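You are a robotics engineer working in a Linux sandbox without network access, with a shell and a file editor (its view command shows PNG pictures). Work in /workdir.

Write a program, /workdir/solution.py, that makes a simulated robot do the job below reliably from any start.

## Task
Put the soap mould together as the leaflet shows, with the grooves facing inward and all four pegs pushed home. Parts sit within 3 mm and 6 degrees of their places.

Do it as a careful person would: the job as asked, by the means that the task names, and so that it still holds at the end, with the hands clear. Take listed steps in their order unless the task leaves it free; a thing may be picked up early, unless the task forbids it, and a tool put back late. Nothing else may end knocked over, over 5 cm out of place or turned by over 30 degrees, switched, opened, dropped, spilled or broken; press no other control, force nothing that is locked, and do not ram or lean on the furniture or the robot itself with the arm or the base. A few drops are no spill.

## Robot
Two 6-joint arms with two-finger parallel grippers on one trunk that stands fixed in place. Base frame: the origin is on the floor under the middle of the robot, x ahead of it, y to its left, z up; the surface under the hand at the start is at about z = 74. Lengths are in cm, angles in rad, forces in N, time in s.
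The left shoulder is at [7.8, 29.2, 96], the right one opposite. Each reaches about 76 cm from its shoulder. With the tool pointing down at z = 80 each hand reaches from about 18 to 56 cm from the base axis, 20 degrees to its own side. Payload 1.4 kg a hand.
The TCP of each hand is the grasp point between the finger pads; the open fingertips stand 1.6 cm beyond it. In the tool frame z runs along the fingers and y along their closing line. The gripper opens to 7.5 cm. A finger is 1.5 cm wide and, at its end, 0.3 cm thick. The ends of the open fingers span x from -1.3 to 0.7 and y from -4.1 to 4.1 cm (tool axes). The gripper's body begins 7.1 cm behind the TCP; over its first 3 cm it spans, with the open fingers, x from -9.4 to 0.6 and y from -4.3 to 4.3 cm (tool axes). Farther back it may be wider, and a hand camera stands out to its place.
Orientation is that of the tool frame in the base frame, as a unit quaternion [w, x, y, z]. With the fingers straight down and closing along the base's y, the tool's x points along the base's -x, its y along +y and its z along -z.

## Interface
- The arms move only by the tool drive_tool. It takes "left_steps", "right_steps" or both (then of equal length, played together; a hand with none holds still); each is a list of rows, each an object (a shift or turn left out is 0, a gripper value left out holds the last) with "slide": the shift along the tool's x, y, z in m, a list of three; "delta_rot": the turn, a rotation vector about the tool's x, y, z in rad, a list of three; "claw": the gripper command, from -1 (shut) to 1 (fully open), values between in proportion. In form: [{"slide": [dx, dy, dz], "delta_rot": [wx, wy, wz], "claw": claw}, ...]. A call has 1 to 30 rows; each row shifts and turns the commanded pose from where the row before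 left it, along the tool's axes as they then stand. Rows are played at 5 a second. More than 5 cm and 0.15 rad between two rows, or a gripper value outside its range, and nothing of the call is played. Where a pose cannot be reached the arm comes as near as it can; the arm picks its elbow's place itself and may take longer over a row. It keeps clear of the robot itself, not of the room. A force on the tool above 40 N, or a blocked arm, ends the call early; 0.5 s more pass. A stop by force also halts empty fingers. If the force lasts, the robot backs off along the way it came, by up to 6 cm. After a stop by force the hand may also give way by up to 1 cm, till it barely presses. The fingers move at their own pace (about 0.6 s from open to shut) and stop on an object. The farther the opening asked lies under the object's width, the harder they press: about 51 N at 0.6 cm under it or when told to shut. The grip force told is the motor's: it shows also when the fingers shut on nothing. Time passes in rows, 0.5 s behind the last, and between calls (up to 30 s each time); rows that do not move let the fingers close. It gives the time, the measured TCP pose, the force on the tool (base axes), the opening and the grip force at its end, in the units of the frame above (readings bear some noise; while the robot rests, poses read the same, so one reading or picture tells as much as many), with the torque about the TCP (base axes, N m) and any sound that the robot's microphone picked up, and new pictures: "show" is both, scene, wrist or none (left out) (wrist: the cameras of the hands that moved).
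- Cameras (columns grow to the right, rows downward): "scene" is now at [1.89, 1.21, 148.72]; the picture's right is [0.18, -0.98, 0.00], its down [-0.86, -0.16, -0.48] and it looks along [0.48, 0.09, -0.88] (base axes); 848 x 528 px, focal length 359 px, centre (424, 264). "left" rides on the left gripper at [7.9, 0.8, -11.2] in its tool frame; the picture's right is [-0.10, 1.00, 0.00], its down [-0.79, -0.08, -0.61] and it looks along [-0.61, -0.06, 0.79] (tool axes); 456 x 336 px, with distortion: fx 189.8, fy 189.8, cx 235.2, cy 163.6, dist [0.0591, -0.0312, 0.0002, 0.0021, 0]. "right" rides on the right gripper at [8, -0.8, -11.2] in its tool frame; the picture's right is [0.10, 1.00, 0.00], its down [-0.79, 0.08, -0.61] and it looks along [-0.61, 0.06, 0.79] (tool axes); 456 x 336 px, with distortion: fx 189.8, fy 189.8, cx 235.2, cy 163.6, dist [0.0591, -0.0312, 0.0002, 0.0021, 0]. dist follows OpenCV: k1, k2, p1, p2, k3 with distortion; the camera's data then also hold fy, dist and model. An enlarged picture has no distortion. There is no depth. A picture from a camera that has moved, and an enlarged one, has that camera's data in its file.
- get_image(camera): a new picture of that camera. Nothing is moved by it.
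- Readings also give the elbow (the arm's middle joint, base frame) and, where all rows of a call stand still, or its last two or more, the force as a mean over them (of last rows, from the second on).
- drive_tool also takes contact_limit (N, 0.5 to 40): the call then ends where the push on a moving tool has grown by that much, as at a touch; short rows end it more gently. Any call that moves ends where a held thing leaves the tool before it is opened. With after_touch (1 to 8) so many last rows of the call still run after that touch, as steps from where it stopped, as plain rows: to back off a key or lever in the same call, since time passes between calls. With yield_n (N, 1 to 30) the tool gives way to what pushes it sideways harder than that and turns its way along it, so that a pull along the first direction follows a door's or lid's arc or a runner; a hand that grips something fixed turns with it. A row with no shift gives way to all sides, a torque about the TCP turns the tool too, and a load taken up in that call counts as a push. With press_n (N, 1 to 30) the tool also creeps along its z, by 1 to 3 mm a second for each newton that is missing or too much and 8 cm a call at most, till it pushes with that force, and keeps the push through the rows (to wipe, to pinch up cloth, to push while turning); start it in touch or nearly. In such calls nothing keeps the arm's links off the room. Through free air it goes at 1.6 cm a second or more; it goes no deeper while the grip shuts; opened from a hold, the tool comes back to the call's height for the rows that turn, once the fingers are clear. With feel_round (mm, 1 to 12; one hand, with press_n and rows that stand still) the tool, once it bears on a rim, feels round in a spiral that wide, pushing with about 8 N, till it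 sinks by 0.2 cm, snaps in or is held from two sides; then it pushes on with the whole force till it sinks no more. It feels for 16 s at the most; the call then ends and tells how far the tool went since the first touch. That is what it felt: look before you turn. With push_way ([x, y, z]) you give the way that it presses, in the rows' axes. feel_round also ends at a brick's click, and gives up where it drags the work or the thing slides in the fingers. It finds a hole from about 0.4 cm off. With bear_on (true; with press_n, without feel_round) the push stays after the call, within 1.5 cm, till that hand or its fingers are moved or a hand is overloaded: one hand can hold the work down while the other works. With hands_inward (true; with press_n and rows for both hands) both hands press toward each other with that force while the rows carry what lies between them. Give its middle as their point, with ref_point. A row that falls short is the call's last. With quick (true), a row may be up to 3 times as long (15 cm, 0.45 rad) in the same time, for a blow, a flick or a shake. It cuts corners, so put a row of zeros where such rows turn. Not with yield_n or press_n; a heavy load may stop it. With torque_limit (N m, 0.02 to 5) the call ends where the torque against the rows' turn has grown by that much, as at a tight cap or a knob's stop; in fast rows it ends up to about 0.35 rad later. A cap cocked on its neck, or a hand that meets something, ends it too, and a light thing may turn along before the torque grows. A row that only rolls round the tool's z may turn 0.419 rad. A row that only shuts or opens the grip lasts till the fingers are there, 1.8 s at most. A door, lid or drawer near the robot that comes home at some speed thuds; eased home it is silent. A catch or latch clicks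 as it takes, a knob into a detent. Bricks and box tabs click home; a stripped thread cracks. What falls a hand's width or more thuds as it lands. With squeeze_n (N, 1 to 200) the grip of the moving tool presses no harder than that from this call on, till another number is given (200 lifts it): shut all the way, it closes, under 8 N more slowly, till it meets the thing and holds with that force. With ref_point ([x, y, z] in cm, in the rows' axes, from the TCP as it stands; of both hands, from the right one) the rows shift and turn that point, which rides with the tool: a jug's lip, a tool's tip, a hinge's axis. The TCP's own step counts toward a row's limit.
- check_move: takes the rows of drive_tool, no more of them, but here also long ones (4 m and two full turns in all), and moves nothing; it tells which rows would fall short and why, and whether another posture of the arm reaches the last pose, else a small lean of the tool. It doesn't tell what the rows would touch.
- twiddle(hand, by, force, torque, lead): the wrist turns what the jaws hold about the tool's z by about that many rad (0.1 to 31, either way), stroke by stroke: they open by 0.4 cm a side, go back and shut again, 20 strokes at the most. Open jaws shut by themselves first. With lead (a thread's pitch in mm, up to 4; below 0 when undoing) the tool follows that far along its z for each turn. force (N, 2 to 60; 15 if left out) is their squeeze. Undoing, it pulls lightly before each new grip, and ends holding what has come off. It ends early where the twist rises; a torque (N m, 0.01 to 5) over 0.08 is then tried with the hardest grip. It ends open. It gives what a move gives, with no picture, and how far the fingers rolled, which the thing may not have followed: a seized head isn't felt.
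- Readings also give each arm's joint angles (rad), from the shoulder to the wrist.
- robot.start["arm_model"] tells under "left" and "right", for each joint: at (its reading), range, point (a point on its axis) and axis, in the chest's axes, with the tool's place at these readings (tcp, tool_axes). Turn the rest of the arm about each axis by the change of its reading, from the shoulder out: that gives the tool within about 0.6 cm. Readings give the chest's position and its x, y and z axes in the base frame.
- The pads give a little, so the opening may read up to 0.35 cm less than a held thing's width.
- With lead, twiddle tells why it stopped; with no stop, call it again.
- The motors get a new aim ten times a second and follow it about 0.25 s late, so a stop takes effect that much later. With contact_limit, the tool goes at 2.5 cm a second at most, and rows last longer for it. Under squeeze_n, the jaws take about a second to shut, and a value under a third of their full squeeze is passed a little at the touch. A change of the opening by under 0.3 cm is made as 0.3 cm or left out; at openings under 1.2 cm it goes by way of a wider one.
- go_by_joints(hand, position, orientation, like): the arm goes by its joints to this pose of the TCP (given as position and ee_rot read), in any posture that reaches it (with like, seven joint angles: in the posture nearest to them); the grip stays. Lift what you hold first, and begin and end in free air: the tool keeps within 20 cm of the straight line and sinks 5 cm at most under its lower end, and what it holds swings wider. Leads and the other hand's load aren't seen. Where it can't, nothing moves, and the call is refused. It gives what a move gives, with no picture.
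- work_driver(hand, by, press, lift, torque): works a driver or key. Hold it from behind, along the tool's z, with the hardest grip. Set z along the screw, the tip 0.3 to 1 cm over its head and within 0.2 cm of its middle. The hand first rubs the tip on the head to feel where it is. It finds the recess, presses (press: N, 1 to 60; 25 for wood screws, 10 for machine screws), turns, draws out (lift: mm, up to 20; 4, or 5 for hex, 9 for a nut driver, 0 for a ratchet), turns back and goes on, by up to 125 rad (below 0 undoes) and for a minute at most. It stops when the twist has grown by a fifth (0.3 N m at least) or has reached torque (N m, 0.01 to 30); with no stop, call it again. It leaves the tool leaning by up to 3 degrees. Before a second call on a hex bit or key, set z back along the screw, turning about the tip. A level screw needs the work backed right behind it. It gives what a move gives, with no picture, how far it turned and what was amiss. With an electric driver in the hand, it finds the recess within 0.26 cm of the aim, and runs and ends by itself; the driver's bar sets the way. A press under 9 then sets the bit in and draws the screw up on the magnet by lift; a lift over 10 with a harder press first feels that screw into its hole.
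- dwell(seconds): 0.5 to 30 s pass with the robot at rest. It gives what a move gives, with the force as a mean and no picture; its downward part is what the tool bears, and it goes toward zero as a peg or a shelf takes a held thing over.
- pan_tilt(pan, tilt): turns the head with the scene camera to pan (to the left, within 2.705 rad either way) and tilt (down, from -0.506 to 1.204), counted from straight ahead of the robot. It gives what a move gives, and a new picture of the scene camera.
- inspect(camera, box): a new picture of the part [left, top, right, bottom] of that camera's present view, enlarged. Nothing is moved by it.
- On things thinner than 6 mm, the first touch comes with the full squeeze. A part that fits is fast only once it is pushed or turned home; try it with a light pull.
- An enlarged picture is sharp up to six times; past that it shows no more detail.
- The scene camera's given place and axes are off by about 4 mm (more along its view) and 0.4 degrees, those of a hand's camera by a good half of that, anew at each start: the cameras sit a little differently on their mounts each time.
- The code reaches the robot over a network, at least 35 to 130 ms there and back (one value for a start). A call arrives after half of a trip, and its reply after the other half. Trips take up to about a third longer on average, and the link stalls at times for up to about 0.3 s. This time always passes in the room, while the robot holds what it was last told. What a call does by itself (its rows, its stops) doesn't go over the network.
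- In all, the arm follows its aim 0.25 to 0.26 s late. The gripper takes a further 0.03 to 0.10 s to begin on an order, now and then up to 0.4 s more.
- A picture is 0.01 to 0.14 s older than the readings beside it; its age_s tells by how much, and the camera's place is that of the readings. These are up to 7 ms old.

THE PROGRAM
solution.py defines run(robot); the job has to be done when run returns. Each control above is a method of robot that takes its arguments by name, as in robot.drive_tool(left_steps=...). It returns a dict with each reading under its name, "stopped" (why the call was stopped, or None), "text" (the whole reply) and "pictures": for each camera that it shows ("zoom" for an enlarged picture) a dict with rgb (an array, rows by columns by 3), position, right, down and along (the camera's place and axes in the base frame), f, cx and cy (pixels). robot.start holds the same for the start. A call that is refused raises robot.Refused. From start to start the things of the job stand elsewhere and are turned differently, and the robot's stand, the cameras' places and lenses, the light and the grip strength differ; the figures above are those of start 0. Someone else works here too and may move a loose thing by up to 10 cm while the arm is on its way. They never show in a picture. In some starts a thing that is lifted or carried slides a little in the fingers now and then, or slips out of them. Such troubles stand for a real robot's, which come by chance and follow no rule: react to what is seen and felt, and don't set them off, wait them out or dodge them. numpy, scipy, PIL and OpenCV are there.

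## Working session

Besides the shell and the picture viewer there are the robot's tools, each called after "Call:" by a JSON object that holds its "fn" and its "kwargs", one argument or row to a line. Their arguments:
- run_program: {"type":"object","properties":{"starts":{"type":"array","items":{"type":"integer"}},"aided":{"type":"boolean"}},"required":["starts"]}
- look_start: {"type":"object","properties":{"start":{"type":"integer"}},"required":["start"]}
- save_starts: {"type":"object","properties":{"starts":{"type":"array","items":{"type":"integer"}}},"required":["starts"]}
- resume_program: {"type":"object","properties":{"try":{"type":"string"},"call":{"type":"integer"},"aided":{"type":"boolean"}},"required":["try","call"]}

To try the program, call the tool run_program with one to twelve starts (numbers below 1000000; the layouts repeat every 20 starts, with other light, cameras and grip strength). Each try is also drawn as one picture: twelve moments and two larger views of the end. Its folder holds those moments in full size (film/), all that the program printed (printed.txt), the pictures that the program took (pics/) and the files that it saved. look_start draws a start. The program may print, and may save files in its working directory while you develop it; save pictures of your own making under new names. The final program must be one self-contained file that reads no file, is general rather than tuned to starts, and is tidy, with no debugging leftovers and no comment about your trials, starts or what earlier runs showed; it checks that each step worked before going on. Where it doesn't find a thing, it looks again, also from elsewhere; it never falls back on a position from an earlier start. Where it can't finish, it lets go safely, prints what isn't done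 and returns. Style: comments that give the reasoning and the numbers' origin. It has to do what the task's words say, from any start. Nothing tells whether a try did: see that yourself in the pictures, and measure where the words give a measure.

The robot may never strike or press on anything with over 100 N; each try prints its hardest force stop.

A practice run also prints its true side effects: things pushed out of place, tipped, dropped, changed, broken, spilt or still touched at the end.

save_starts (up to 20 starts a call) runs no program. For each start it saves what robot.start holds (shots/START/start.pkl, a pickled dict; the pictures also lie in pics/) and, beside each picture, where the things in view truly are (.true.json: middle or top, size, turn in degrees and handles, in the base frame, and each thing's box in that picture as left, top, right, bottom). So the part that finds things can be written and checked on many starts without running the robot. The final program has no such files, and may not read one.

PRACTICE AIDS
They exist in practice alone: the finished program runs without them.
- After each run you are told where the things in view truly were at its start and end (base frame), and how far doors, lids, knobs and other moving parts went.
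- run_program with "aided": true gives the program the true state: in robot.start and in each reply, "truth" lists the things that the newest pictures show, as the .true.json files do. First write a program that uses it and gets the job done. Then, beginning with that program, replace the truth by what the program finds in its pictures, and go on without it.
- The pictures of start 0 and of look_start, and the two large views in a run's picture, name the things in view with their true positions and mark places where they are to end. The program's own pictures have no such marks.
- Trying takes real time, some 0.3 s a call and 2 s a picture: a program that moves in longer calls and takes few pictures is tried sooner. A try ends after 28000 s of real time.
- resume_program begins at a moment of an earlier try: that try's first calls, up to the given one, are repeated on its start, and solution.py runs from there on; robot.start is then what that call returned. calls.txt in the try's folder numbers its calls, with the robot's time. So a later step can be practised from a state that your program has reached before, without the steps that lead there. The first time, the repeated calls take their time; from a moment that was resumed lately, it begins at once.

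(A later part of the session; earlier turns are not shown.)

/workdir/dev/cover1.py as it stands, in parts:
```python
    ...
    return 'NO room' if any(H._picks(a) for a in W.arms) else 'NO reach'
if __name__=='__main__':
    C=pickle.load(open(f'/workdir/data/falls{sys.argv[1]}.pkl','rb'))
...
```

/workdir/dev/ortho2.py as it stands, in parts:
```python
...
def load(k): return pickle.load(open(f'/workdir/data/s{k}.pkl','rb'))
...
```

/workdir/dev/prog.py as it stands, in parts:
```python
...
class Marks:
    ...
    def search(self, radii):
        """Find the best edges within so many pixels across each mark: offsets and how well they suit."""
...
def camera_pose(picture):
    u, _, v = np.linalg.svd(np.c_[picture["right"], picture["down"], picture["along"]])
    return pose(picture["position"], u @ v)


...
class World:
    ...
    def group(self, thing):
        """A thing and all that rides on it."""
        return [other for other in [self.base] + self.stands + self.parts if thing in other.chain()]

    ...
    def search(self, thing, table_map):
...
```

View /workdir/tmp/a.png

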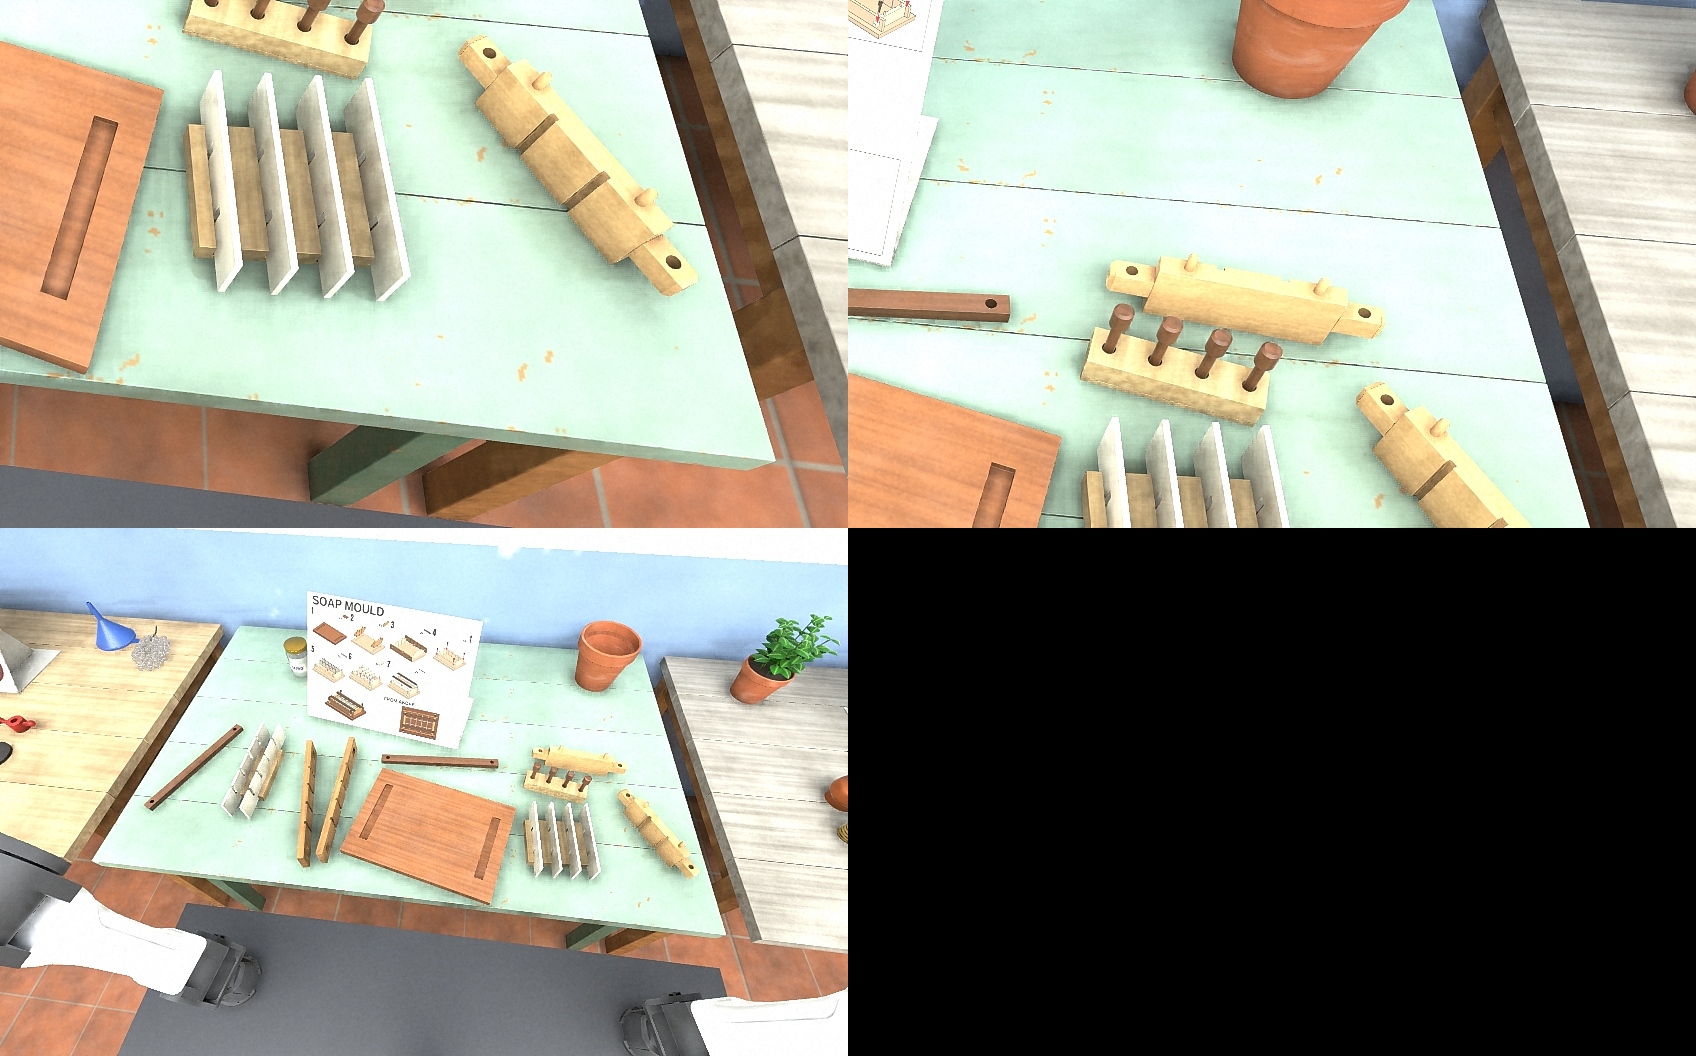

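Call:
{"fn": "save_starts", "kwargs": {
  "starts": [6000,6001,6002,6003,6004,6005,6006,6007,6008,6009,6010,6011,6012,6013,6014,6015,6016,6017,6018,6019]
}}

```text
shots/6000: start.pkl, pics/000_scene.true.json, pics/000_right.true.json, pics/000_left.true.json
shots/6001: start.pkl, pics/000_scene.true.json, pics/000_right.true.json, pics/000_left.true.json
shots/6002: start.pkl, pics/000_scene.true.json, pics/000_right.true.json, pics/000_left.true.json
shots/6003: start.pkl, pics/000_scene.true.json, pics/000_right.true.json, pics/000_left.true.json
shots/6004: start.pkl, pics/000_scene.true.json, pics/000_right.true.json, pics/000_left.true.json
shots/6005: start.pkl, pics/000_scene.true.json, pics/000_right.true.json, pics/000_left.true.json
shots/6006: start.pkl, pics/000_scene.true.json, pics/000_right.true.json, pics/000_left.true.json
shots/6007: start.pkl, pics/000_scene.true.json, pics/000_right.true.json, pics/000_left.true.json
shots/6008: start.pkl, pics/000_scene.true.json, pics/000_right.true.json, pics/000_left.true.json
shots/6009: start.pkl, pics/000_scene.true.json, pics/000_right.true.json, pics/000_left.true.json
shots/6010: start.pkl, pics/000_scene.true.json, pics/000_right.true.json, pics/000_left.true.json
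shots/6011: start.pkl, pics/000_scene.true.json, pics/000_right.true.json, pics/000_left.true.json
shots/6012: start.pkl, pics/000_scene.true.json, pics/000_right.true.json, pics/000_left.true.json
shots/6013: start.pkl, pics/000_scene.true.json, pics/000_right.true.json, pics/000_left.true.json
shots/6014: start.pkl, pics/000_scene.true.json, pics/000_right.true.json, pics/000_left.true.json
shots/6015: start.pkl, pics/000_scene.true.json, pics/000_right.true.json, pics/000_left.true.json
shots/6016: start.pkl, pics/000_scene.true.json, pics/000_right.true.json, pics/000_left.true.json
shots/6017: start.pkl, pics/000_scene.true.json, pics/000_right.true.json, pics/000_left.true.json
shots/6018: start.pkl, pics/000_scene.true.json, pics/000_right.true.json, pics/000_left.true.json
shots/6019: start.pkl, pics/000_scene.true.json, pics/000_right.true.json, pics/000_left.true.json
```

```bash
cd /workdir && sed -n 120,270p src/d_fit.py
```

```text
        uv, depth = self.view.pixels(segments)
        length = np.linalg.norm(uv[:, 1] - uv[:, 0], axis=1)
        good = (depth.min(1) > 2) & self.view.shows(uv, -20).any(1) & (length > 1.5)
        count = np.where(good, np.maximum(np.round(length / spacing / (1 + sparse)), 1), 0).astype(int)
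        index = np.repeat(np.arange(len(count)), count)
        share = (np.arange(len(index)) - (np.cumsum(count) - count)[index] + 0.5) / count[index]
        points = segments[index, 0] + share[:, None] * (segments[index, 1] - segments[index, 0])
        inside = self.view.shows(self.view.pixels(points)[0])
        index = index[inside]
        along = unit(uv[index, 1] - uv[index, 0])
        return points[inside], along, rim[index], np.full(len(index), k)

    def slopes(self, free, load):
        """Pixels across each edge per step of each free frame, in that frame's own axes, and lastly per centimetre
        that the load swells toward the pads."""
        view = self.view
        R = view.camera.pose[:3, :3]
        lean = ((self.uv - view.centre) * self.across).sum(1) / view.f
        pull = np.c_[self.across, -lean] @ R.T * (view.f / self.depth)[:, None]
        J = np.zeros((len(pull), 6 * len(free) + 1))
        if load in self.parts:
            outward = np.sign(apply(inv(load.pose), self.points)[:, 1]) * (self.owner == self.parts.index(load))
            J[:, -1] = pull @ load.pose[:3, 1] * outward
        for k, node in enumerate(free):
            moves = np.array([node in part.chain() for part in self.parts], float)[self.owner]
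            moves -= node in view.camera.chain()
            if moves.any():
                T = node.pose
                own = pull @ T[:3, :3] * moves[:, None]
                J[:, 6 * k:6 * k + 6] = np.c_[own, np.cross(apply(inv(T), self.points), own)]
        return J

    def search(self, radii):
        """Find the best edges within so many pixels across each mark: offsets and how well they suit."""
        if not len(radii):
            self.offset = self.suits = np.zeros((0, self.PEAKS))
            return
        radius = int(radii.max())
        steps = np.arange(-radius - 3, radius + 4)
        line = self.uv[:, None] + steps[:, None] * self.across[:, None]
        along = self.across[:, None, ::-1] * [1, -1]
        colour = sum(self.view.colours(line + k * along) for k in (-1.2, 0, 1.2)) / 3
        change = np.linalg.norm(colour[:, 2:] - colour[:, :-2], axis=2)[:, 1:-1]
        before, here, after = change[:, :-2], change[:, 1:-1], change[:, 2:]
        tint = tint_of(colour) - self.view.table
        sides = tint[:, 1:-5], tint[:, 5:-1]
        contrast = here / (colour[:, 3:-3].mean(2) + 30)
        suits = contrast**2 / (contrast**2 + 0.09**2) * ((here > before) & (here >= after))
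        for seen, material, shade in zip(sides, self.material, self.shade):
            expected = TINTS[material] + shade[:, None] * [1, 0, 0]
            off = (((seen - expected[:, None]) / TINT_SPREAD[material][:, None]) ** 2).sum(2)
            suits *= 0.08 + 0.92 * np.exp(-0.25 * off)
        # Within one material only the shading tells the sides apart, and it tells which is darker.
        darker = np.sign(self.shade[0] - self.shade[1]) * (self.material[0] == self.material[1])
        darker = np.where(self.material[1] == HOLE, 1, darker)
        suits *= np.where(darker[:, None] * (sides[0][..., 0] - sides[1][..., 0]) < 0, 0.15, 1)
        suits *= self.view.shows(line[:, 3:-3], 2) & (abs(steps[3:-3]) <= radii[:, None])
        best = np.argsort(-suits, axis=1)[:, :self.PEAKS]
        a, b, c, self.suits = (np.take_along_axis(v, best, 1) for v in (before, here, after, suits))
        self.offset = best - radius + np.clip(0.5 * (c - a) / np.maximum(2 * b - a - c, 1e-3), -0.5, 0.5)

    def support(self):
        """For each mark, how good an edge lies right under it (0 to 1)."""
        return (self.suits * np.exp(-0.5 * (self.offset / 1.0) ** 2)).max(1, initial=0)


class Fit:
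    """Moves the frames in `doubt` until the parts' edges match the views.

    doubt maps each frame to its spread along and about its own axes. Afterwards the fit tells how
    well each part is borne out by the pictures.
    """

    EDGE_PX = 0.7       # scatter of a found edge about its model
    SHARED = 6.0        # neighbouring marks share their errors, so they count for less than they number
    STRAY = 0.12        # weight of "no edge here" beside the edges found
    SWELL = 0.01        # rounded edges blur a load's thickness by this much, which must not be taken for distance

    def __init__(self, views, parts, things, doubt, starts=1, rounds=3, spacing=6, load=None):
        self.views, self.parts, self.things, self.free, self.load = views, parts, things, list(doubt), load
        self.prior = [node.local for node in self.free]
        self.spread = np.concatenate([np.broadcast_to(doubt[node], 6) for node in self.free] + [[self.SWELL]])
        self.spacing, self.random = spacing, np.random.default_rng(0)
        for k in range(rounds):
            self._round(0.4**k if k < rounds - 1 else 0.0, starts if k < 2 and k < rounds - 1 else 1)
        self._mark(0.0)
        self.result = [node.local for node in self.free]

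    def undo(self):
        for node, local in zip(self.free, self.prior):
            node.local = local

    def redo(self):
        for node, local in zip(self.free, self.result):
            node.local = local

    def _blur(self, J, width):
        """How far each mark may be off, in pixels, when the doubts are narrowed to this share."""
        return width * np.sqrt(J**2 @ self.spread**2)

    def _mark(self, width):
        self.marks = [Marks(view, self.parts, self.things, self.spacing) for view in self.views]
        slopes = [marks.slopes(self.free, self.load) for marks in self.marks]
        for marks, J in zip(self.marks, slopes):
            marks.search(np.minimum(2.4 * self._blur(J, width) + 4, 48))
        return np.vstack(slopes)

    def _round(self, width, starts):
        J = self._mark(width)
        offset = np.vstack([marks.offset for marks in self.marks]).astype(np.float32)
        suits = np.vstack([marks.suits for marks in self.marks]).astype(np.float32)
        drift = np.concatenate([own_step(T, node.local) for T, node in zip(self.prior, self.free)] + [[0]])
        stiffness = self.spread**-2.0
        first = np.minimum(self._blur(J, width) * (0.7 if starts == 1 else 0.35), 10)

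        def settle(steps):
            for narrowing in (1, 0.75, 0.55, 0.4, 0.27, 0.17, 0.1, 0, 0):
                # Each mark is drawn softly to the edges near it; "near" narrows as the fit settles.
                scatter = (self.EDGE_PX**2 + (first * narrowing) ** 2).astype(np.float32)
                miss = offset - (steps @ J.T).astype(np.float32)[..., None]
                weight = suits * np.exp(miss**2 * (-0.5 / scatter[:, None]))
                total = weight.sum(2)
                scale = 1 / ((total + self.STRAY) * scatter * self.SHARED)
                normal = (J.T * (total * scale)[:, None]) @ J + np.diag(stiffness)
                pull = ((weight * miss).sum(2) * scale) @ J - (steps + drift) * stiffness
                steps = steps + np.linalg.solve(normal, pull[..., None])[..., 0]
            merit = np.log(total + self.STRAY).sum(1) / self.SHARED - 0.5 * (steps + drift) ** 2 @ stiffness
            return steps[merit.argmax()]

        # Random starts seldom suit many frames at once, so those in much doubt are then tried one by one.
        alone = [mask for mask in np.arange(len(drift)) // 6 == np.arange(1, len(self.free))[:, None]
                 if starts > 1 and self._blur(J * mask, width).max(initial=0) > 4]
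        best = np.zeros(len(drift))
        for mask, count in [(1, starts)] + [(mask, min(starts, 14)) for mask in alone]:
            tries = self.random.normal(size=(count, len(drift))) * self.spread * width * mask
            tries[0] = 0
            best = settle(best + tries)
        for node, step in zip(self.free, best[:-1].reshape(-1, 6)):
            node.local = node.local @ stepped(step)

    def support(self, *parts, view=None):
        """Mean support and number of the visible marks of these parts, or of all; in one view, or in all."""
        owners = [k for k, part in enumerate(self.parts) if part in parts or not parts]
        found = np.concatenate([marks.support()[np.isin(marks.owner, owners)]
                                for k, marks in enumerate(self.marks) if view in (k, None)])
        return (found.mean() if len(found) else 0.0), len(found)
```

```bash
cd /workdir && cat > dev/expo.py <<'E'
import glob,json,cv2,numpy as np,re,sys
def tint_of(rgb):
    r,g,b=np.moveaxis(np.log(np.asarray(rgb,np.float32)+12),-1,0); return np.stack([(r+g+b)/3,r-g,(r+g)/2-b],-1)
def table(f):
    d=json.load(open(f[:-3]+'json')); im=cv2.imread(f)[:,:,::-1]
    P=np.dstack([*np.meshgrid(np.arange(28,72),np.arange(-40,60)),np.full((100,44),74.)]).reshape(-1,3)-d['position']
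    L=P@np.array([d['right'],d['down'],d['along']]).T; uv=L[:,:2]/L[:,2:]*d['f']+[d['cx'],d['cy']]
    ok=(L[:,2]>0)&(uv>=0).all(1)&(uv<[im.shape[1]-1,im.shape[0]-1]).all(1); c=im[uv[ok,1].astype(int),uv[ok,0].astype(int)]
    if len(c)<30: return np.zeros(3),0
    t=tint_of(c); g=c[t[:,1]<=np.percentile(t[:,1],35)]
    return np.median(g,0),(g.max(1)>=250).mean()
if __name__=='__main__':
    D={}
    for f in glob.glob('/workdir/shots/*/pics/000_scene.png')+glob.glob('/workdir/runs/*/pics/000_scene.png'):
        k=int(re.search(r'(\d+)/pics',f).group(1))
        if k not in D:
            try: D[k]=[table(f.replace('scene',c)) for c in ('scene','left','right')]
            except Exception as e: pass
    print(len(D))
    for j,c in enumerate(('scene','left','right')):
        S=sorted([k for k in D if D[k][j][0][1]>0],key=lambda k:D[k][j][0].sum())
        print(c,'dark',[(k,*D[k][j][0].astype(int).tolist()) for k in S[:5]]); print(c,'bright',[(k,*D[k][j][0].astype(int).tolist(),round(float(D[k][j][1]),2)) for k in S[-10:]])
        print(np.percentile([D[k][j][0][1] for k in S],[5,25,50,75,90,95]))
E
python dev/expo.py
```

```text
90
scene dark [(3002, 113, 125, 109), (2008, 114, 133, 114), (2, 116, 133, 114), (1, 115, 134, 115), (88, 115, 134, 117)]
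scene bright [(4016, 162, 182, 154, 0.0), (14, 160, 181, 158, 0.0), (3000, 156, 185, 161, 0.0), (6004, 157, 184, 163, 0.0), (91, 159, 185, 162, 0.0), (3003, 162, 192, 173, 0.0), (17, 158, 192, 180, 0.0), (89, 170, 197, 174, 0.0), (6003, 176, 197, 177, 0.0), (5002, 209, 244, 218, 0.43)]
[134.9  148.25 155.5  166.75 181.1  188.85]
left dark [(3005, 112, 124, 104), (2002, 113, 124, 105), (5008, 105, 127, 116), (19, 115, 131, 114), (6001, 115, 133, 114)]
left bright [(0, 150, 180, 166, 0.0), (3000, 161, 184, 163, 0.0), (5019, 164, 186, 163, 0.0), (3006, 161, 186, 167, 0.0), (86, 161, 189, 167, 0.0), (6016, 149, 191, 184, 0.0), (6019, 165, 192, 172, 0.0), (4016, 176, 193, 165, 0.01), (5018, 176, 197, 176, 0.0), (17, 173, 202, 183, 0.0)]
[132.45 143.5  155.5  167.   180.4  190.1 ]
right dark [(6004, 107, 122, 104), (88, 108, 120, 107), (5005, 107, 122, 108), (1, 116, 130, 110), (2009, 115, 130, 113)]
right bright [(0, 152, 183, 166, 0.0), (5018, 162, 181, 160, 0.0), (6006, 154, 182, 169, 0.0), (81, 157, 182, 167, 0.0), (90, 172, 184, 155, 0.0), (92, 159, 188, 167, 0.0), (14, 158, 185, 172, 0.0), (6019, 167, 189, 164, 0.0), (4017, 165, 193, 172, 0.0), (6007, 180, 198, 171, 0.17)]
[130.   146.   159.   169.75 182.   184.55]
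```

Call:
{"fn": "save_starts", "kwargs": {
  "starts": [6020,6021,6022,6023,6024,6025,6026,6027,6028,6029,6030,6031,6032,6033,6034,6035,6036,6037,6038,6039]
}}

```text
shots/6020: start.pkl, pics/000_scene.true.json, pics/000_right.true.json, pics/000_left.true.json
shots/6021: start.pkl, pics/000_scene.true.json, pics/000_right.true.json, pics/000_left.true.json
shots/6022: start.pkl, pics/000_scene.true.json, pics/000_right.true.json, pics/000_left.true.json
shots/6023: start.pkl, pics/000_scene.true.json, pics/000_right.true.json, pics/000_left.true.json
shots/6024: start.pkl, pics/000_scene.true.json, pics/000_right.true.json, pics/000_left.true.json
shots/6025: start.pkl, pics/000_scene.true.json, pics/000_right.true.json, pics/000_left.true.json
shots/6026: start.pkl, pics/000_scene.true.json, pics/000_right.true.json, pics/000_left.true.json
shots/6027: start.pkl, pics/000_scene.true.json, pics/000_right.true.json, pics/000_left.true.json
shots/6028: start.pkl, pics/000_scene.true.json, pics/000_right.true.json, pics/000_left.true.json
shots/6029: start.pkl, pics/000_scene.true.json, pics/000_right.true.json, pics/000_left.true.json
shots/6030: start.pkl, pics/000_scene.true.json, pics/000_right.true.json, pics/000_left.true.json
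shots/6031: start.pkl, pics/000_scene.true.json, pics/000_right.true.json, pics/000_left.true.json
shots/6032: start.pkl, pics/000_scene.true.json, pics/000_right.true.json, pics/000_left.true.json
shots/6033: start.pkl, pics/000_scene.true.json, pics/000_right.true.json, pics/000_left.true.json
shots/6034: start.pkl, pics/000_scene.true.json, pics/000_right.true.json, pics/000_left.true.json
shots/6035: start.pkl, pics/000_scene.true.json, pics/000_right.true.json, pics/000_left.true.json
shots/6036: start.pkl, pics/000_scene.true.json, pics/000_right.true.json, pics/000_left.true.json
shots/6037: start.pkl, pics/000_scene.true.json, pics/000_right.true.json, pics/000_left.true.json
shots/6038: start.pkl, pics/000_scene.true.json, pics/000_right.true.json, pics/000_left.true.json
shots/6039: start.pkl, pics/000_scene.true.json, pics/000_right.true.json, pics/000_left.true.json
```

Call:
{"fn": "save_starts", "kwargs": {
  "starts": [6040,6041,6042,6043,6044,6045,6046,6047,6048,6049,6050,6051,6052,6053,6054,6055,6056,6057,6058,6059]
}}

```text
shots/6040: start.pkl, pics/000_scene.true.json, pics/000_right.true.json, pics/000_left.true.json
shots/6041: start.pkl, pics/000_scene.true.json, pics/000_right.true.json, pics/000_left.true.json
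shots/6042: start.pkl, pics/000_scene.true.json, pics/000_right.true.json, pics/000_left.true.json
shots/6043: start.pkl, pics/000_scene.true.json, pics/000_right.true.json, pics/000_left.true.json
shots/6044: start.pkl, pics/000_scene.true.json, pics/000_right.true.json, pics/000_left.true.json
shots/6045: start.pkl, pics/000_scene.true.json, pics/000_right.true.json, pics/000_left.true.json
shots/6046: start.pkl, pics/000_scene.true.json, pics/000_right.true.json, pics/000_left.true.json
shots/6047: start.pkl, pics/000_scene.true.json, pics/000_right.true.json, pics/000_left.true.json
shots/6048: start.pkl, pics/000_scene.true.json, pics/000_right.true.json, pics/000_left.true.json
shots/6049: start.pkl, pics/000_scene.true.json, pics/000_right.true.json, pics/000_left.true.json
shots/6050: start.pkl, pics/000_scene.true.json, pics/000_right.true.json, pics/000_left.true.json
shots/6051: start.pkl, pics/000_scene.true.json, pics/000_right.true.json, pics/000_left.true.json
shots/6052: start.pkl, pics/000_scene.true.json, pics/000_right.true.json, pics/000_left.true.json
shots/6053: start.pkl, pics/000_scene.true.json, pics/000_right.true.json, pics/000_left.true.json
shots/6054: start.pkl, pics/000_scene.true.json, pics/000_right.true.json, pics/000_left.true.json
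shots/6055: start.pkl, pics/000_scene.true.json, pics/000_right.true.json, pics/000_left.true.json
shots/6056: start.pkl, pics/000_scene.true.json, pics/000_right.true.json, pics/000_left.true.json
shots/6057: start.pkl, pics/000_scene.true.json, pics/000_right.true.json, pics/000_left.true.json
shots/6058: start.pkl, pics/000_scene.true.json, pics/000_right.true.json, pics/000_left.true.json
shots/6059: start.pkl, pics/000_scene.true.json, pics/000_right.true.json, pics/000_left.true.json
```

Call:
{"fn": "save_starts", "kwargs": {
  "starts": [6060,6061,6062,6063,6064,6065,6066,6067,6068,6069,6070,6071,6072,6073,6074,6075,6076,6077,6078,6079]
}}

```text
shots/6060: start.pkl, pics/000_scene.true.json, pics/000_right.true.json, pics/000_left.true.json
shots/6061: start.pkl, pics/000_scene.true.json, pics/000_right.true.json, pics/000_left.true.json
shots/6062: start.pkl, pics/000_scene.true.json, pics/000_right.true.json, pics/000_left.true.json
shots/6063: start.pkl, pics/000_scene.true.json, pics/000_right.true.json, pics/000_left.true.json
shots/6064: start.pkl, pics/000_scene.true.json, pics/000_right.true.json, pics/000_left.true.json
shots/6065: start.pkl, pics/000_scene.true.json, pics/000_right.true.json, pics/000_left.true.json
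shots/6066: start.pkl, pics/000_scene.true.json, pics/000_right.true.json, pics/000_left.true.json
shots/6067: start.pkl, pics/000_scene.true.json, pics/000_right.true.json, pics/000_left.true.json
shots/6068: start.pkl, pics/000_scene.true.json, pics/000_right.true.json, pics/000_left.true.json
shots/6069: start.pkl, pics/000_scene.true.json, pics/000_right.true.json, pics/000_left.true.json
shots/6070: start.pkl, pics/000_scene.true.json, pics/000_right.true.json, pics/000_left.true.json
shots/6071: start.pkl, pics/000_scene.true.json, pics/000_right.true.json, pics/000_left.true.json
shots/6072: start.pkl, pics/000_scene.true.json, pics/000_right.true.json, pics/000_left.true.json
shots/6073: start.pkl, pics/000_scene.true.json, pics/000_right.true.json, pics/000_left.true.json
shots/6074: start.pkl, pics/000_scene.true.json, pics/000_right.true.json, pics/000_left.true.json
shots/6075: start.pkl, pics/000_scene.true.json, pics/000_right.true.json, pics/000_left.true.json
shots/6076: start.pkl, pics/000_scene.true.json, pics/000_right.true.json, pics/000_left.true.json
shots/6077: start.pkl, pics/000_scene.true.json, pics/000_right.true.json, pics/000_left.true.json
shots/6078: start.pkl, pics/000_scene.true.json, pics/000_right.true.json, pics/000_left.true.json
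shots/6079: start.pkl, pics/000_scene.true.json, pics/000_right.true.json, pics/000_left.true.json
```

Call:
{"fn": "save_starts", "kwargs": {
  "starts": [6080,6081,6082,6083,6084,6085,6086,6087,6088,6089,6090,6091,6092,6093,6094,6095,6096,6097,6098,6099]
}}

```text
shots/6080: start.pkl, pics/000_scene.true.json, pics/000_right.true.json, pics/000_left.true.json
shots/6081: start.pkl, pics/000_scene.true.json, pics/000_right.true.json, pics/000_left.true.json
shots/6082: start.pkl, pics/000_scene.true.json, pics/000_right.true.json, pics/000_left.true.json
shots/6083: start.pkl, pics/000_scene.true.json, pics/000_right.true.json, pics/000_left.true.json
shots/6084: start.pkl, pics/000_scene.true.json, pics/000_right.true.json, pics/000_left.true.json
shots/6085: start.pkl, pics/000_scene.true.json, pics/000_right.true.json, pics/000_left.true.json
shots/6086: start.pkl, pics/000_scene.true.json, pics/000_right.true.json, pics/000_left.true.json
shots/6087: start.pkl, pics/000_scene.true.json, pics/000_right.true.json, pics/000_left.true.json
shots/6088: start.pkl, pics/000_scene.true.json, pics/000_right.true.json, pics/000_left.true.json
shots/6089: start.pkl, pics/000_scene.true.json, pics/000_right.true.json, pics/000_left.true.json
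shots/6090: start.pkl, pics/000_scene.true.json, pics/000_right.true.json, pics/000_left.true.json
shots/6091: start.pkl, pics/000_scene.true.json, pics/000_right.true.json, pics/000_left.true.json
shots/6092: start.pkl, pics/000_scene.true.json, pics/000_right.true.json, pics/000_left.true.json
shots/6093: start.pkl, pics/000_scene.true.json, pics/000_right.true.json, pics/000_left.true.json
shots/6094: start.pkl, pics/000_scene.true.json, pics/000_right.true.json, pics/000_left.true.json
shots/6095: start.pkl, pics/000_scene.true.json, pics/000_right.true.json, pics/000_left.true.json
shots/6096: start.pkl, pics/000_scene.true.json, pics/000_right.true.json, pics/000_left.true.json
shots/6097: start.pkl, pics/000_scene.true.json, pics/000_right.true.json, pics/000_left.true.json
shots/6098: start.pkl, pics/000_scene.true.json, pics/000_right.true.json, pics/000_left.true.json
shots/6099: start.pkl, pics/000_scene.true.json, pics/000_right.true.json, pics/000_left.true.json
```

Call:
{"fn": "save_starts", "kwargs": {
  "starts": [6100,6101,6102,6103,6104,6105,6106,6107,6108,6109,6110,6111,6112,6113,6114,6115,6116,6117,6118,6119]
}}

```text
shots/6100: start.pkl, pics/000_scene.true.json, pics/000_right.true.json, pics/000_left.true.json
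shots/6101: start.pkl, pics/000_scene.true.json, pics/000_right.true.json, pics/000_left.true.json
shots/6102: start.pkl, pics/000_scene.true.json, pics/000_right.true.json, pics/000_left.true.json
shots/6103: start.pkl, pics/000_scene.true.json, pics/000_right.true.json, pics/000_left.true.json
shots/6104: start.pkl, pics/000_scene.true.json, pics/000_right.true.json, pics/000_left.true.json
shots/6105: start.pkl, pics/000_scene.true.json, pics/000_right.true.json, pics/000_left.true.json
shots/6106: start.pkl, pics/000_scene.true.json, pics/000_right.true.json, pics/000_left.true.json
shots/6107: start.pkl, pics/000_scene.true.json, pics/000_right.true.json, pics/000_left.true.json
shots/6108: start.pkl, pics/000_scene.true.json, pics/000_right.true.json, pics/000_left.true.json
shots/6109: start.pkl, pics/000_scene.true.json, pics/000_right.true.json, pics/000_left.true.json
shots/6110: start.pkl, pics/000_scene.true.json, pics/000_right.true.json, pics/000_left.true.json
shots/6111: start.pkl, pics/000_scene.true.json, pics/000_right.true.json, pics/000_left.true.json
shots/6112: start.pkl, pics/000_scene.true.json, pics/000_right.true.json, pics/000_left.true.json
shots/6113: start.pkl, pics/000_scene.true.json, pics/000_right.true.json, pics/000_left.true.json
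shots/6114: start.pkl, pics/000_scene.true.json, pics/000_right.true.json, pics/000_left.true.json
shots/6115: start.pkl, pics/000_scene.true.json, pics/000_right.true.json, pics/000_left.true.json
shots/6116: start.pkl, pics/000_scene.true.json, pics/000_right.true.json, pics/000_left.true.json
shots/6117: start.pkl, pics/000_scene.true.json, pics/000_right.true.json, pics/000_left.true.json
shots/6118: start.pkl, pics/000_scene.true.json, pics/000_right.true.json, pics/000_left.true.json
shots/6119: start.pkl, pics/000_scene.true.json, pics/000_right.true.json, pics/000_left.true.json
```

Call:
{"fn": "save_starts", "kwargs": {
  "starts": [6120,6121,6122,6123,6124,6125,6126,6127,6128,6129,6130,6131,6132,6133,6134,6135,6136,6137,6138,6139]
}}

```text
shots/6120: start.pkl, pics/000_scene.true.json, pics/000_right.true.json, pics/000_left.true.json
shots/6121: start.pkl, pics/000_scene.true.json, pics/000_right.true.json, pics/000_left.true.json
shots/6122: start.pkl, pics/000_scene.true.json, pics/000_right.true.json, pics/000_left.true.json
shots/6123: start.pkl, pics/000_scene.true.json, pics/000_right.true.json, pics/000_left.true.json
shots/6124: start.pkl, pics/000_scene.true.json, pics/000_right.true.json, pics/000_left.true.json
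shots/6125: start.pkl, pics/000_scene.true.json, pics/000_right.true.json, pics/000_left.true.json
shots/6126: start.pkl, pics/000_scene.true.json, pics/000_right.true.json, pics/000_left.true.json
shots/6127: start.pkl, pics/000_scene.true.json, pics/000_right.true.json, pics/000_left.true.json
shots/6128: start.pkl, pics/000_scene.true.json, pics/000_right.true.json, pics/000_left.true.json
shots/6129: start.pkl, pics/000_scene.true.json, pics/000_right.true.json, pics/000_left.true.json
shots/6130: start.pkl, pics/000_scene.true.json, pics/000_right.true.json, pics/000_left.true.json
shots/6131: start.pkl, pics/000_scene.true.json, pics/000_right.true.json, pics/000_left.true.json
shots/6132: start.pkl, pics/000_scene.true.json, pics/000_right.true.json, pics/000_left.true.json
shots/6133: start.pkl, pics/000_scene.true.json, pics/000_right.true.json, pics/000_left.true.json
shots/6134: start.pkl, pics/000_scene.true.json, pics/000_right.true.json, pics/000_left.true.json
shots/6135: start.pkl, pics/000_scene.true.json, pics/000_right.true.json, pics/000_left.true.json
shots/6136: start.pkl, pics/000_scene.true.json, pics/000_right.true.json, pics/000_left.true.json
shots/6137: start.pkl, pics/000_scene.true.json, pics/000_right.true.json, pics/000_left.true.json
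shots/6138: start.pkl, pics/000_scene.true.json, pics/000_right.true.json, pics/000_left.true.json
shots/6139: start.pkl, pics/000_scene.true.json, pics/000_right.true.json, pics/000_left.true.json
```

```bash
cd /workdir && python dev/expo.py; cd dev; python -c "
from expo import *
for c in ('scene','left','right'): print(table(f'/workdir/runs/034_start5002/pics/000_{c}.png'))"; df -h /workdir | tail -1
```

```text
210
scene dark [(6020, 109, 123, 101), (3002, 113, 125, 109), (2008, 114, 133, 114), (2, 116, 133, 114), (1, 115, 134, 115)]
scene bright [(6052, 164, 185, 158, 0.0), (6077, 212, 175, 127, 0.01), (3003, 162, 192, 173, 0.0), (17, 158, 192, 180, 0.0), (6047, 166, 195, 173, 0.0), (89, 170, 197, 174, 0.0), (6050, 160, 200, 182, 0.0), (6003, 176, 197, 177, 0.0), (6022, 177, 220, 201, 0.05), (5002, 209, 244, 218, 0.43)]
[136.45 148.   155.5  167.   178.   184.55]
left dark [(6122, 105, 118, 97), (6116, 103, 120, 106), (3005, 112, 124, 104), (2002, 113, 124, 105), (6048, 101, 130, 117)]
left bright [(6077, 170, 188, 161, 0.0), (6104, 166, 190, 166, 0.0), (6016, 149, 191, 184, 0.0), (6019, 165, 192, 172, 0.0), (4016, 176, 193, 165, 0.01), (6111, 172, 194, 171, 0.0), (6052, 179, 195, 164, 0.02), (5018, 176, 197, 176, 0.0), (17, 173, 202, 183, 0.0), (6021, 255, 255, 254, 0.82)]
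[131.45 142.   153.   165.   175.   187.1 ]
right dark [(6030, 93, 108, 98), (6004, 107, 122, 104), (88, 108, 120, 107), (6058, 107, 122, 107), (5005, 107, 122, 108)]
right bright [(81, 157, 182, 167, 0.0), (90, 172, 184, 155, 0.0), (92, 159, 188, 167, 0.0), (14, 158, 185, 172, 0.0), (6072, 162, 187, 170, 0.0), (6019, 167, 189, 164, 0.0), (6100, 166, 191, 167, 0.0), (4017, 165, 193, 172, 0.0), (6007, 180, 198, 171, 0.17), (6023, 183, 199, 173, 0.03)]
[131.   146.   157.   167.75 177.   182.55]
(array([209., 244., 218.]), np.float64(0.4266233766233766))
(array([136., 157., 137.]), np.float64(0.0006958942240779402))
(array([141., 165., 149.]), np.float64(0.0))
/dev/vda        252G   16G   66G  19% /
```

```bash
cd /workdir && python -c "
import cv2,numpy as np
L=[('shots/6021','left'),('shots/6021','scene'),('shots/6022','scene'),('shots/6077','scene'),('shots/6030','right'),('shots/6007','right'),('runs/034_start5002','scene'),('shots/6002','scene'),('shots/6020','scene')]
ims=[cv2.resize(cv2.imread(f'{d}/pics/000_{c}.png'),(560,350)) for d,c in L]
cv2.imwrite('tmp/a.png',np.vstack([np.hstack(ims[i:i+3]) for i in (0,3,6)]))
"
```

```text
(no output)
```

View /workdir/tmp/a.png

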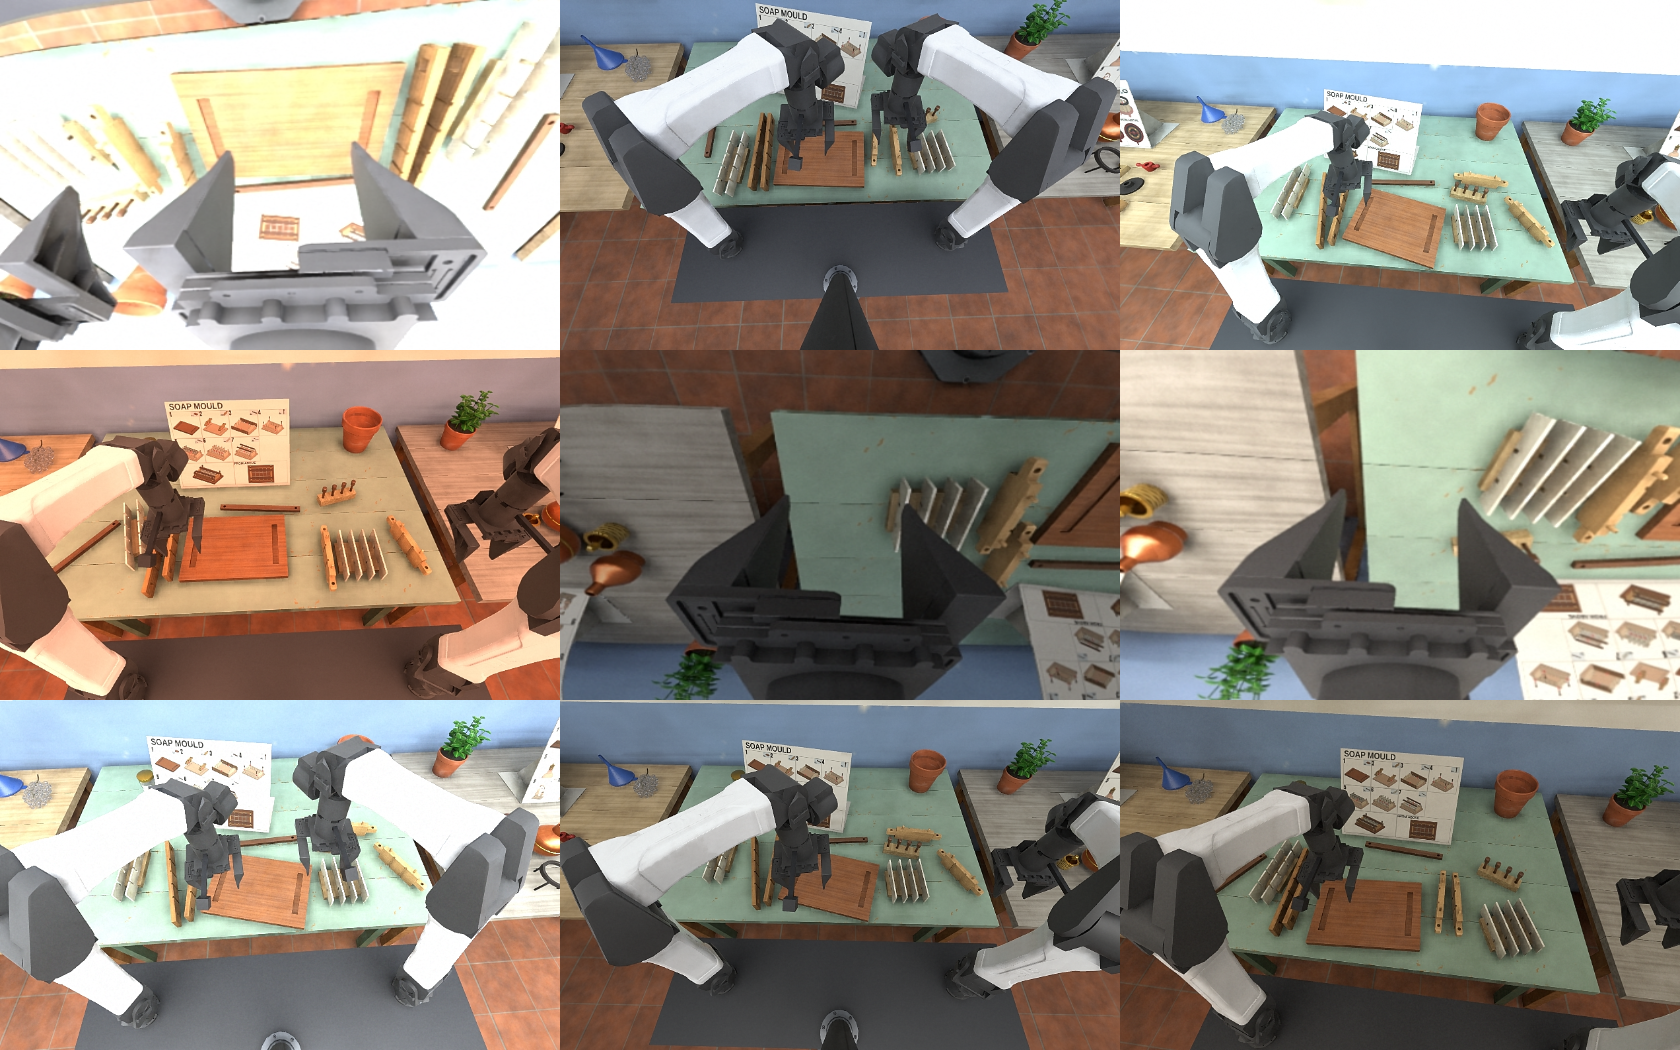

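```bash
cd /workdir/dev && cat > q.py <<'E'
from expo import *
import os
np.set_printoptions(precision=3,suppress=True)
for name,files in (('head',[sorted(glob.glob(d+'/pics/*_scene.png'))[1:2] for d in glob.glob('/workdir/runs/0[23]*')]),('hand',[[f] for f in glob.glob('/workdir/shots/*/pics/000_[lr]*.png')])):
  for box in ((0.85,1,0.35,0.65),(0.7,1,0.35,0.65),(0.8,1,0.4,0.6)):
    O=[];K=[]
    for f in files:
        if not f: continue
        f=f[0]; im=cv2.imread(f)[:,:,::-1]; h,w=im.shape[:2]; t,c=table(f)
        if t[1]==0: continue
        g=np.median(tint_of(im[int(h*box[0]):int(h*box[1]),int(w*box[2]):int(w*box[3])]).reshape(-1,3),0)
        O.append(g-tint_of(t)); K.append(f.split('/')[3])
    O=np.array(O); print(name,box,len(O),*np.percentile(O,[2,25,50,75,98],axis=0).T,sep='\n  ')
    print([(K[i],O[i]) for i in np.argsort(-abs(O[:,0]-np.median(O[:,0])))[:3]])
E
python q.py
```

```text
head
  (0.85, 1, 0.35, 0.65)
  50
  [-0.744 -0.702 -0.68  -0.657 -0.598]
  [0.118 0.125 0.129 0.131 0.143]
  [-0.085 -0.08  -0.077 -0.075 -0.072]
[('034_start4016', array([-0.806,  0.12 , -0.076], dtype=float32)), ('033_start86', array([-0.566,  0.129, -0.079], dtype=float32)), ('034_start5002', array([-0.599,  0.113, -0.086], dtype=float32))]
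head
  (0.7, 1, 0.35, 0.65)
  50
  [-0.779 -0.727 -0.712 -0.698 -0.644]
  [0.12  0.125 0.129 0.131 0.144]
  [-0.085 -0.078 -0.075 -0.073 -0.07 ]
[('034_start4016', array([-0.806,  0.12 , -0.074], dtype=float32)), ('034_start5002', array([-0.637,  0.113, -0.085], dtype=float32)), ('031_start3001', array([-0.645,  0.124, -0.071], dtype=float32))]
head
  (0.8, 1, 0.4, 0.6)
  50
  [-0.774 -0.723 -0.705 -0.681 -0.629]
  [0.117 0.124 0.128 0.131 0.143]
  [-0.087 -0.082 -0.079 -0.077 -0.073]
[('034_start4016', array([-0.815,  0.12 , -0.081], dtype=float32)), ('034_start5002', array([-0.624,  0.112, -0.088], dtype=float32)), ('033_start86', array([-0.629,  0.129, -0.081], dtype=float32))]
hand
  (0.85, 1, 0.35, 0.65)
  320
  [-0.94  -0.89  -0.857 -0.822 -0.729]
  [0.112 0.125 0.13  0.135 0.143]
  [-0.07  -0.056 -0.05  -0.046 -0.038]
[('6021', array([-0.488,  0.007, -0.019], dtype=float32)), ('6121', array([-0.688,  0.108, -0.067], dtype=float32)), ('6015', array([-0.689,  0.127, -0.05 ], dtype=float32))]
hand
  (0.7, 1, 0.35, 0.65)
  320
  [-0.923 -0.865 -0.838 -0.807 -0.705]
  [0.113 0.126 0.132 0.137 0.146]
  [-0.065 -0.053 -0.046 -0.042 -0.032]
[('6021', array([-0.46 ,  0.006, -0.017], dtype=float32)), ('6015', array([-0.654,  0.127, -0.048], dtype=float32)), ('6121', array([-0.659,  0.108, -0.062], dtype=float32))]
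hand
  (0.8, 1, 0.4, 0.6)
  320
  [-0.938 -0.875 -0.849 -0.816 -0.721]
  [0.111 0.123 0.129 0.134 0.143]
  [-0.073 -0.059 -0.054 -0.05  -0.04 ]
[('6021', array([-0.462,  0.006, -0.021], dtype=float32)), ('6015', array([-0.664,  0.126, -0.052], dtype=float32)), ('6121', array([-0.678,  0.108, -0.072], dtype=float32))]
```

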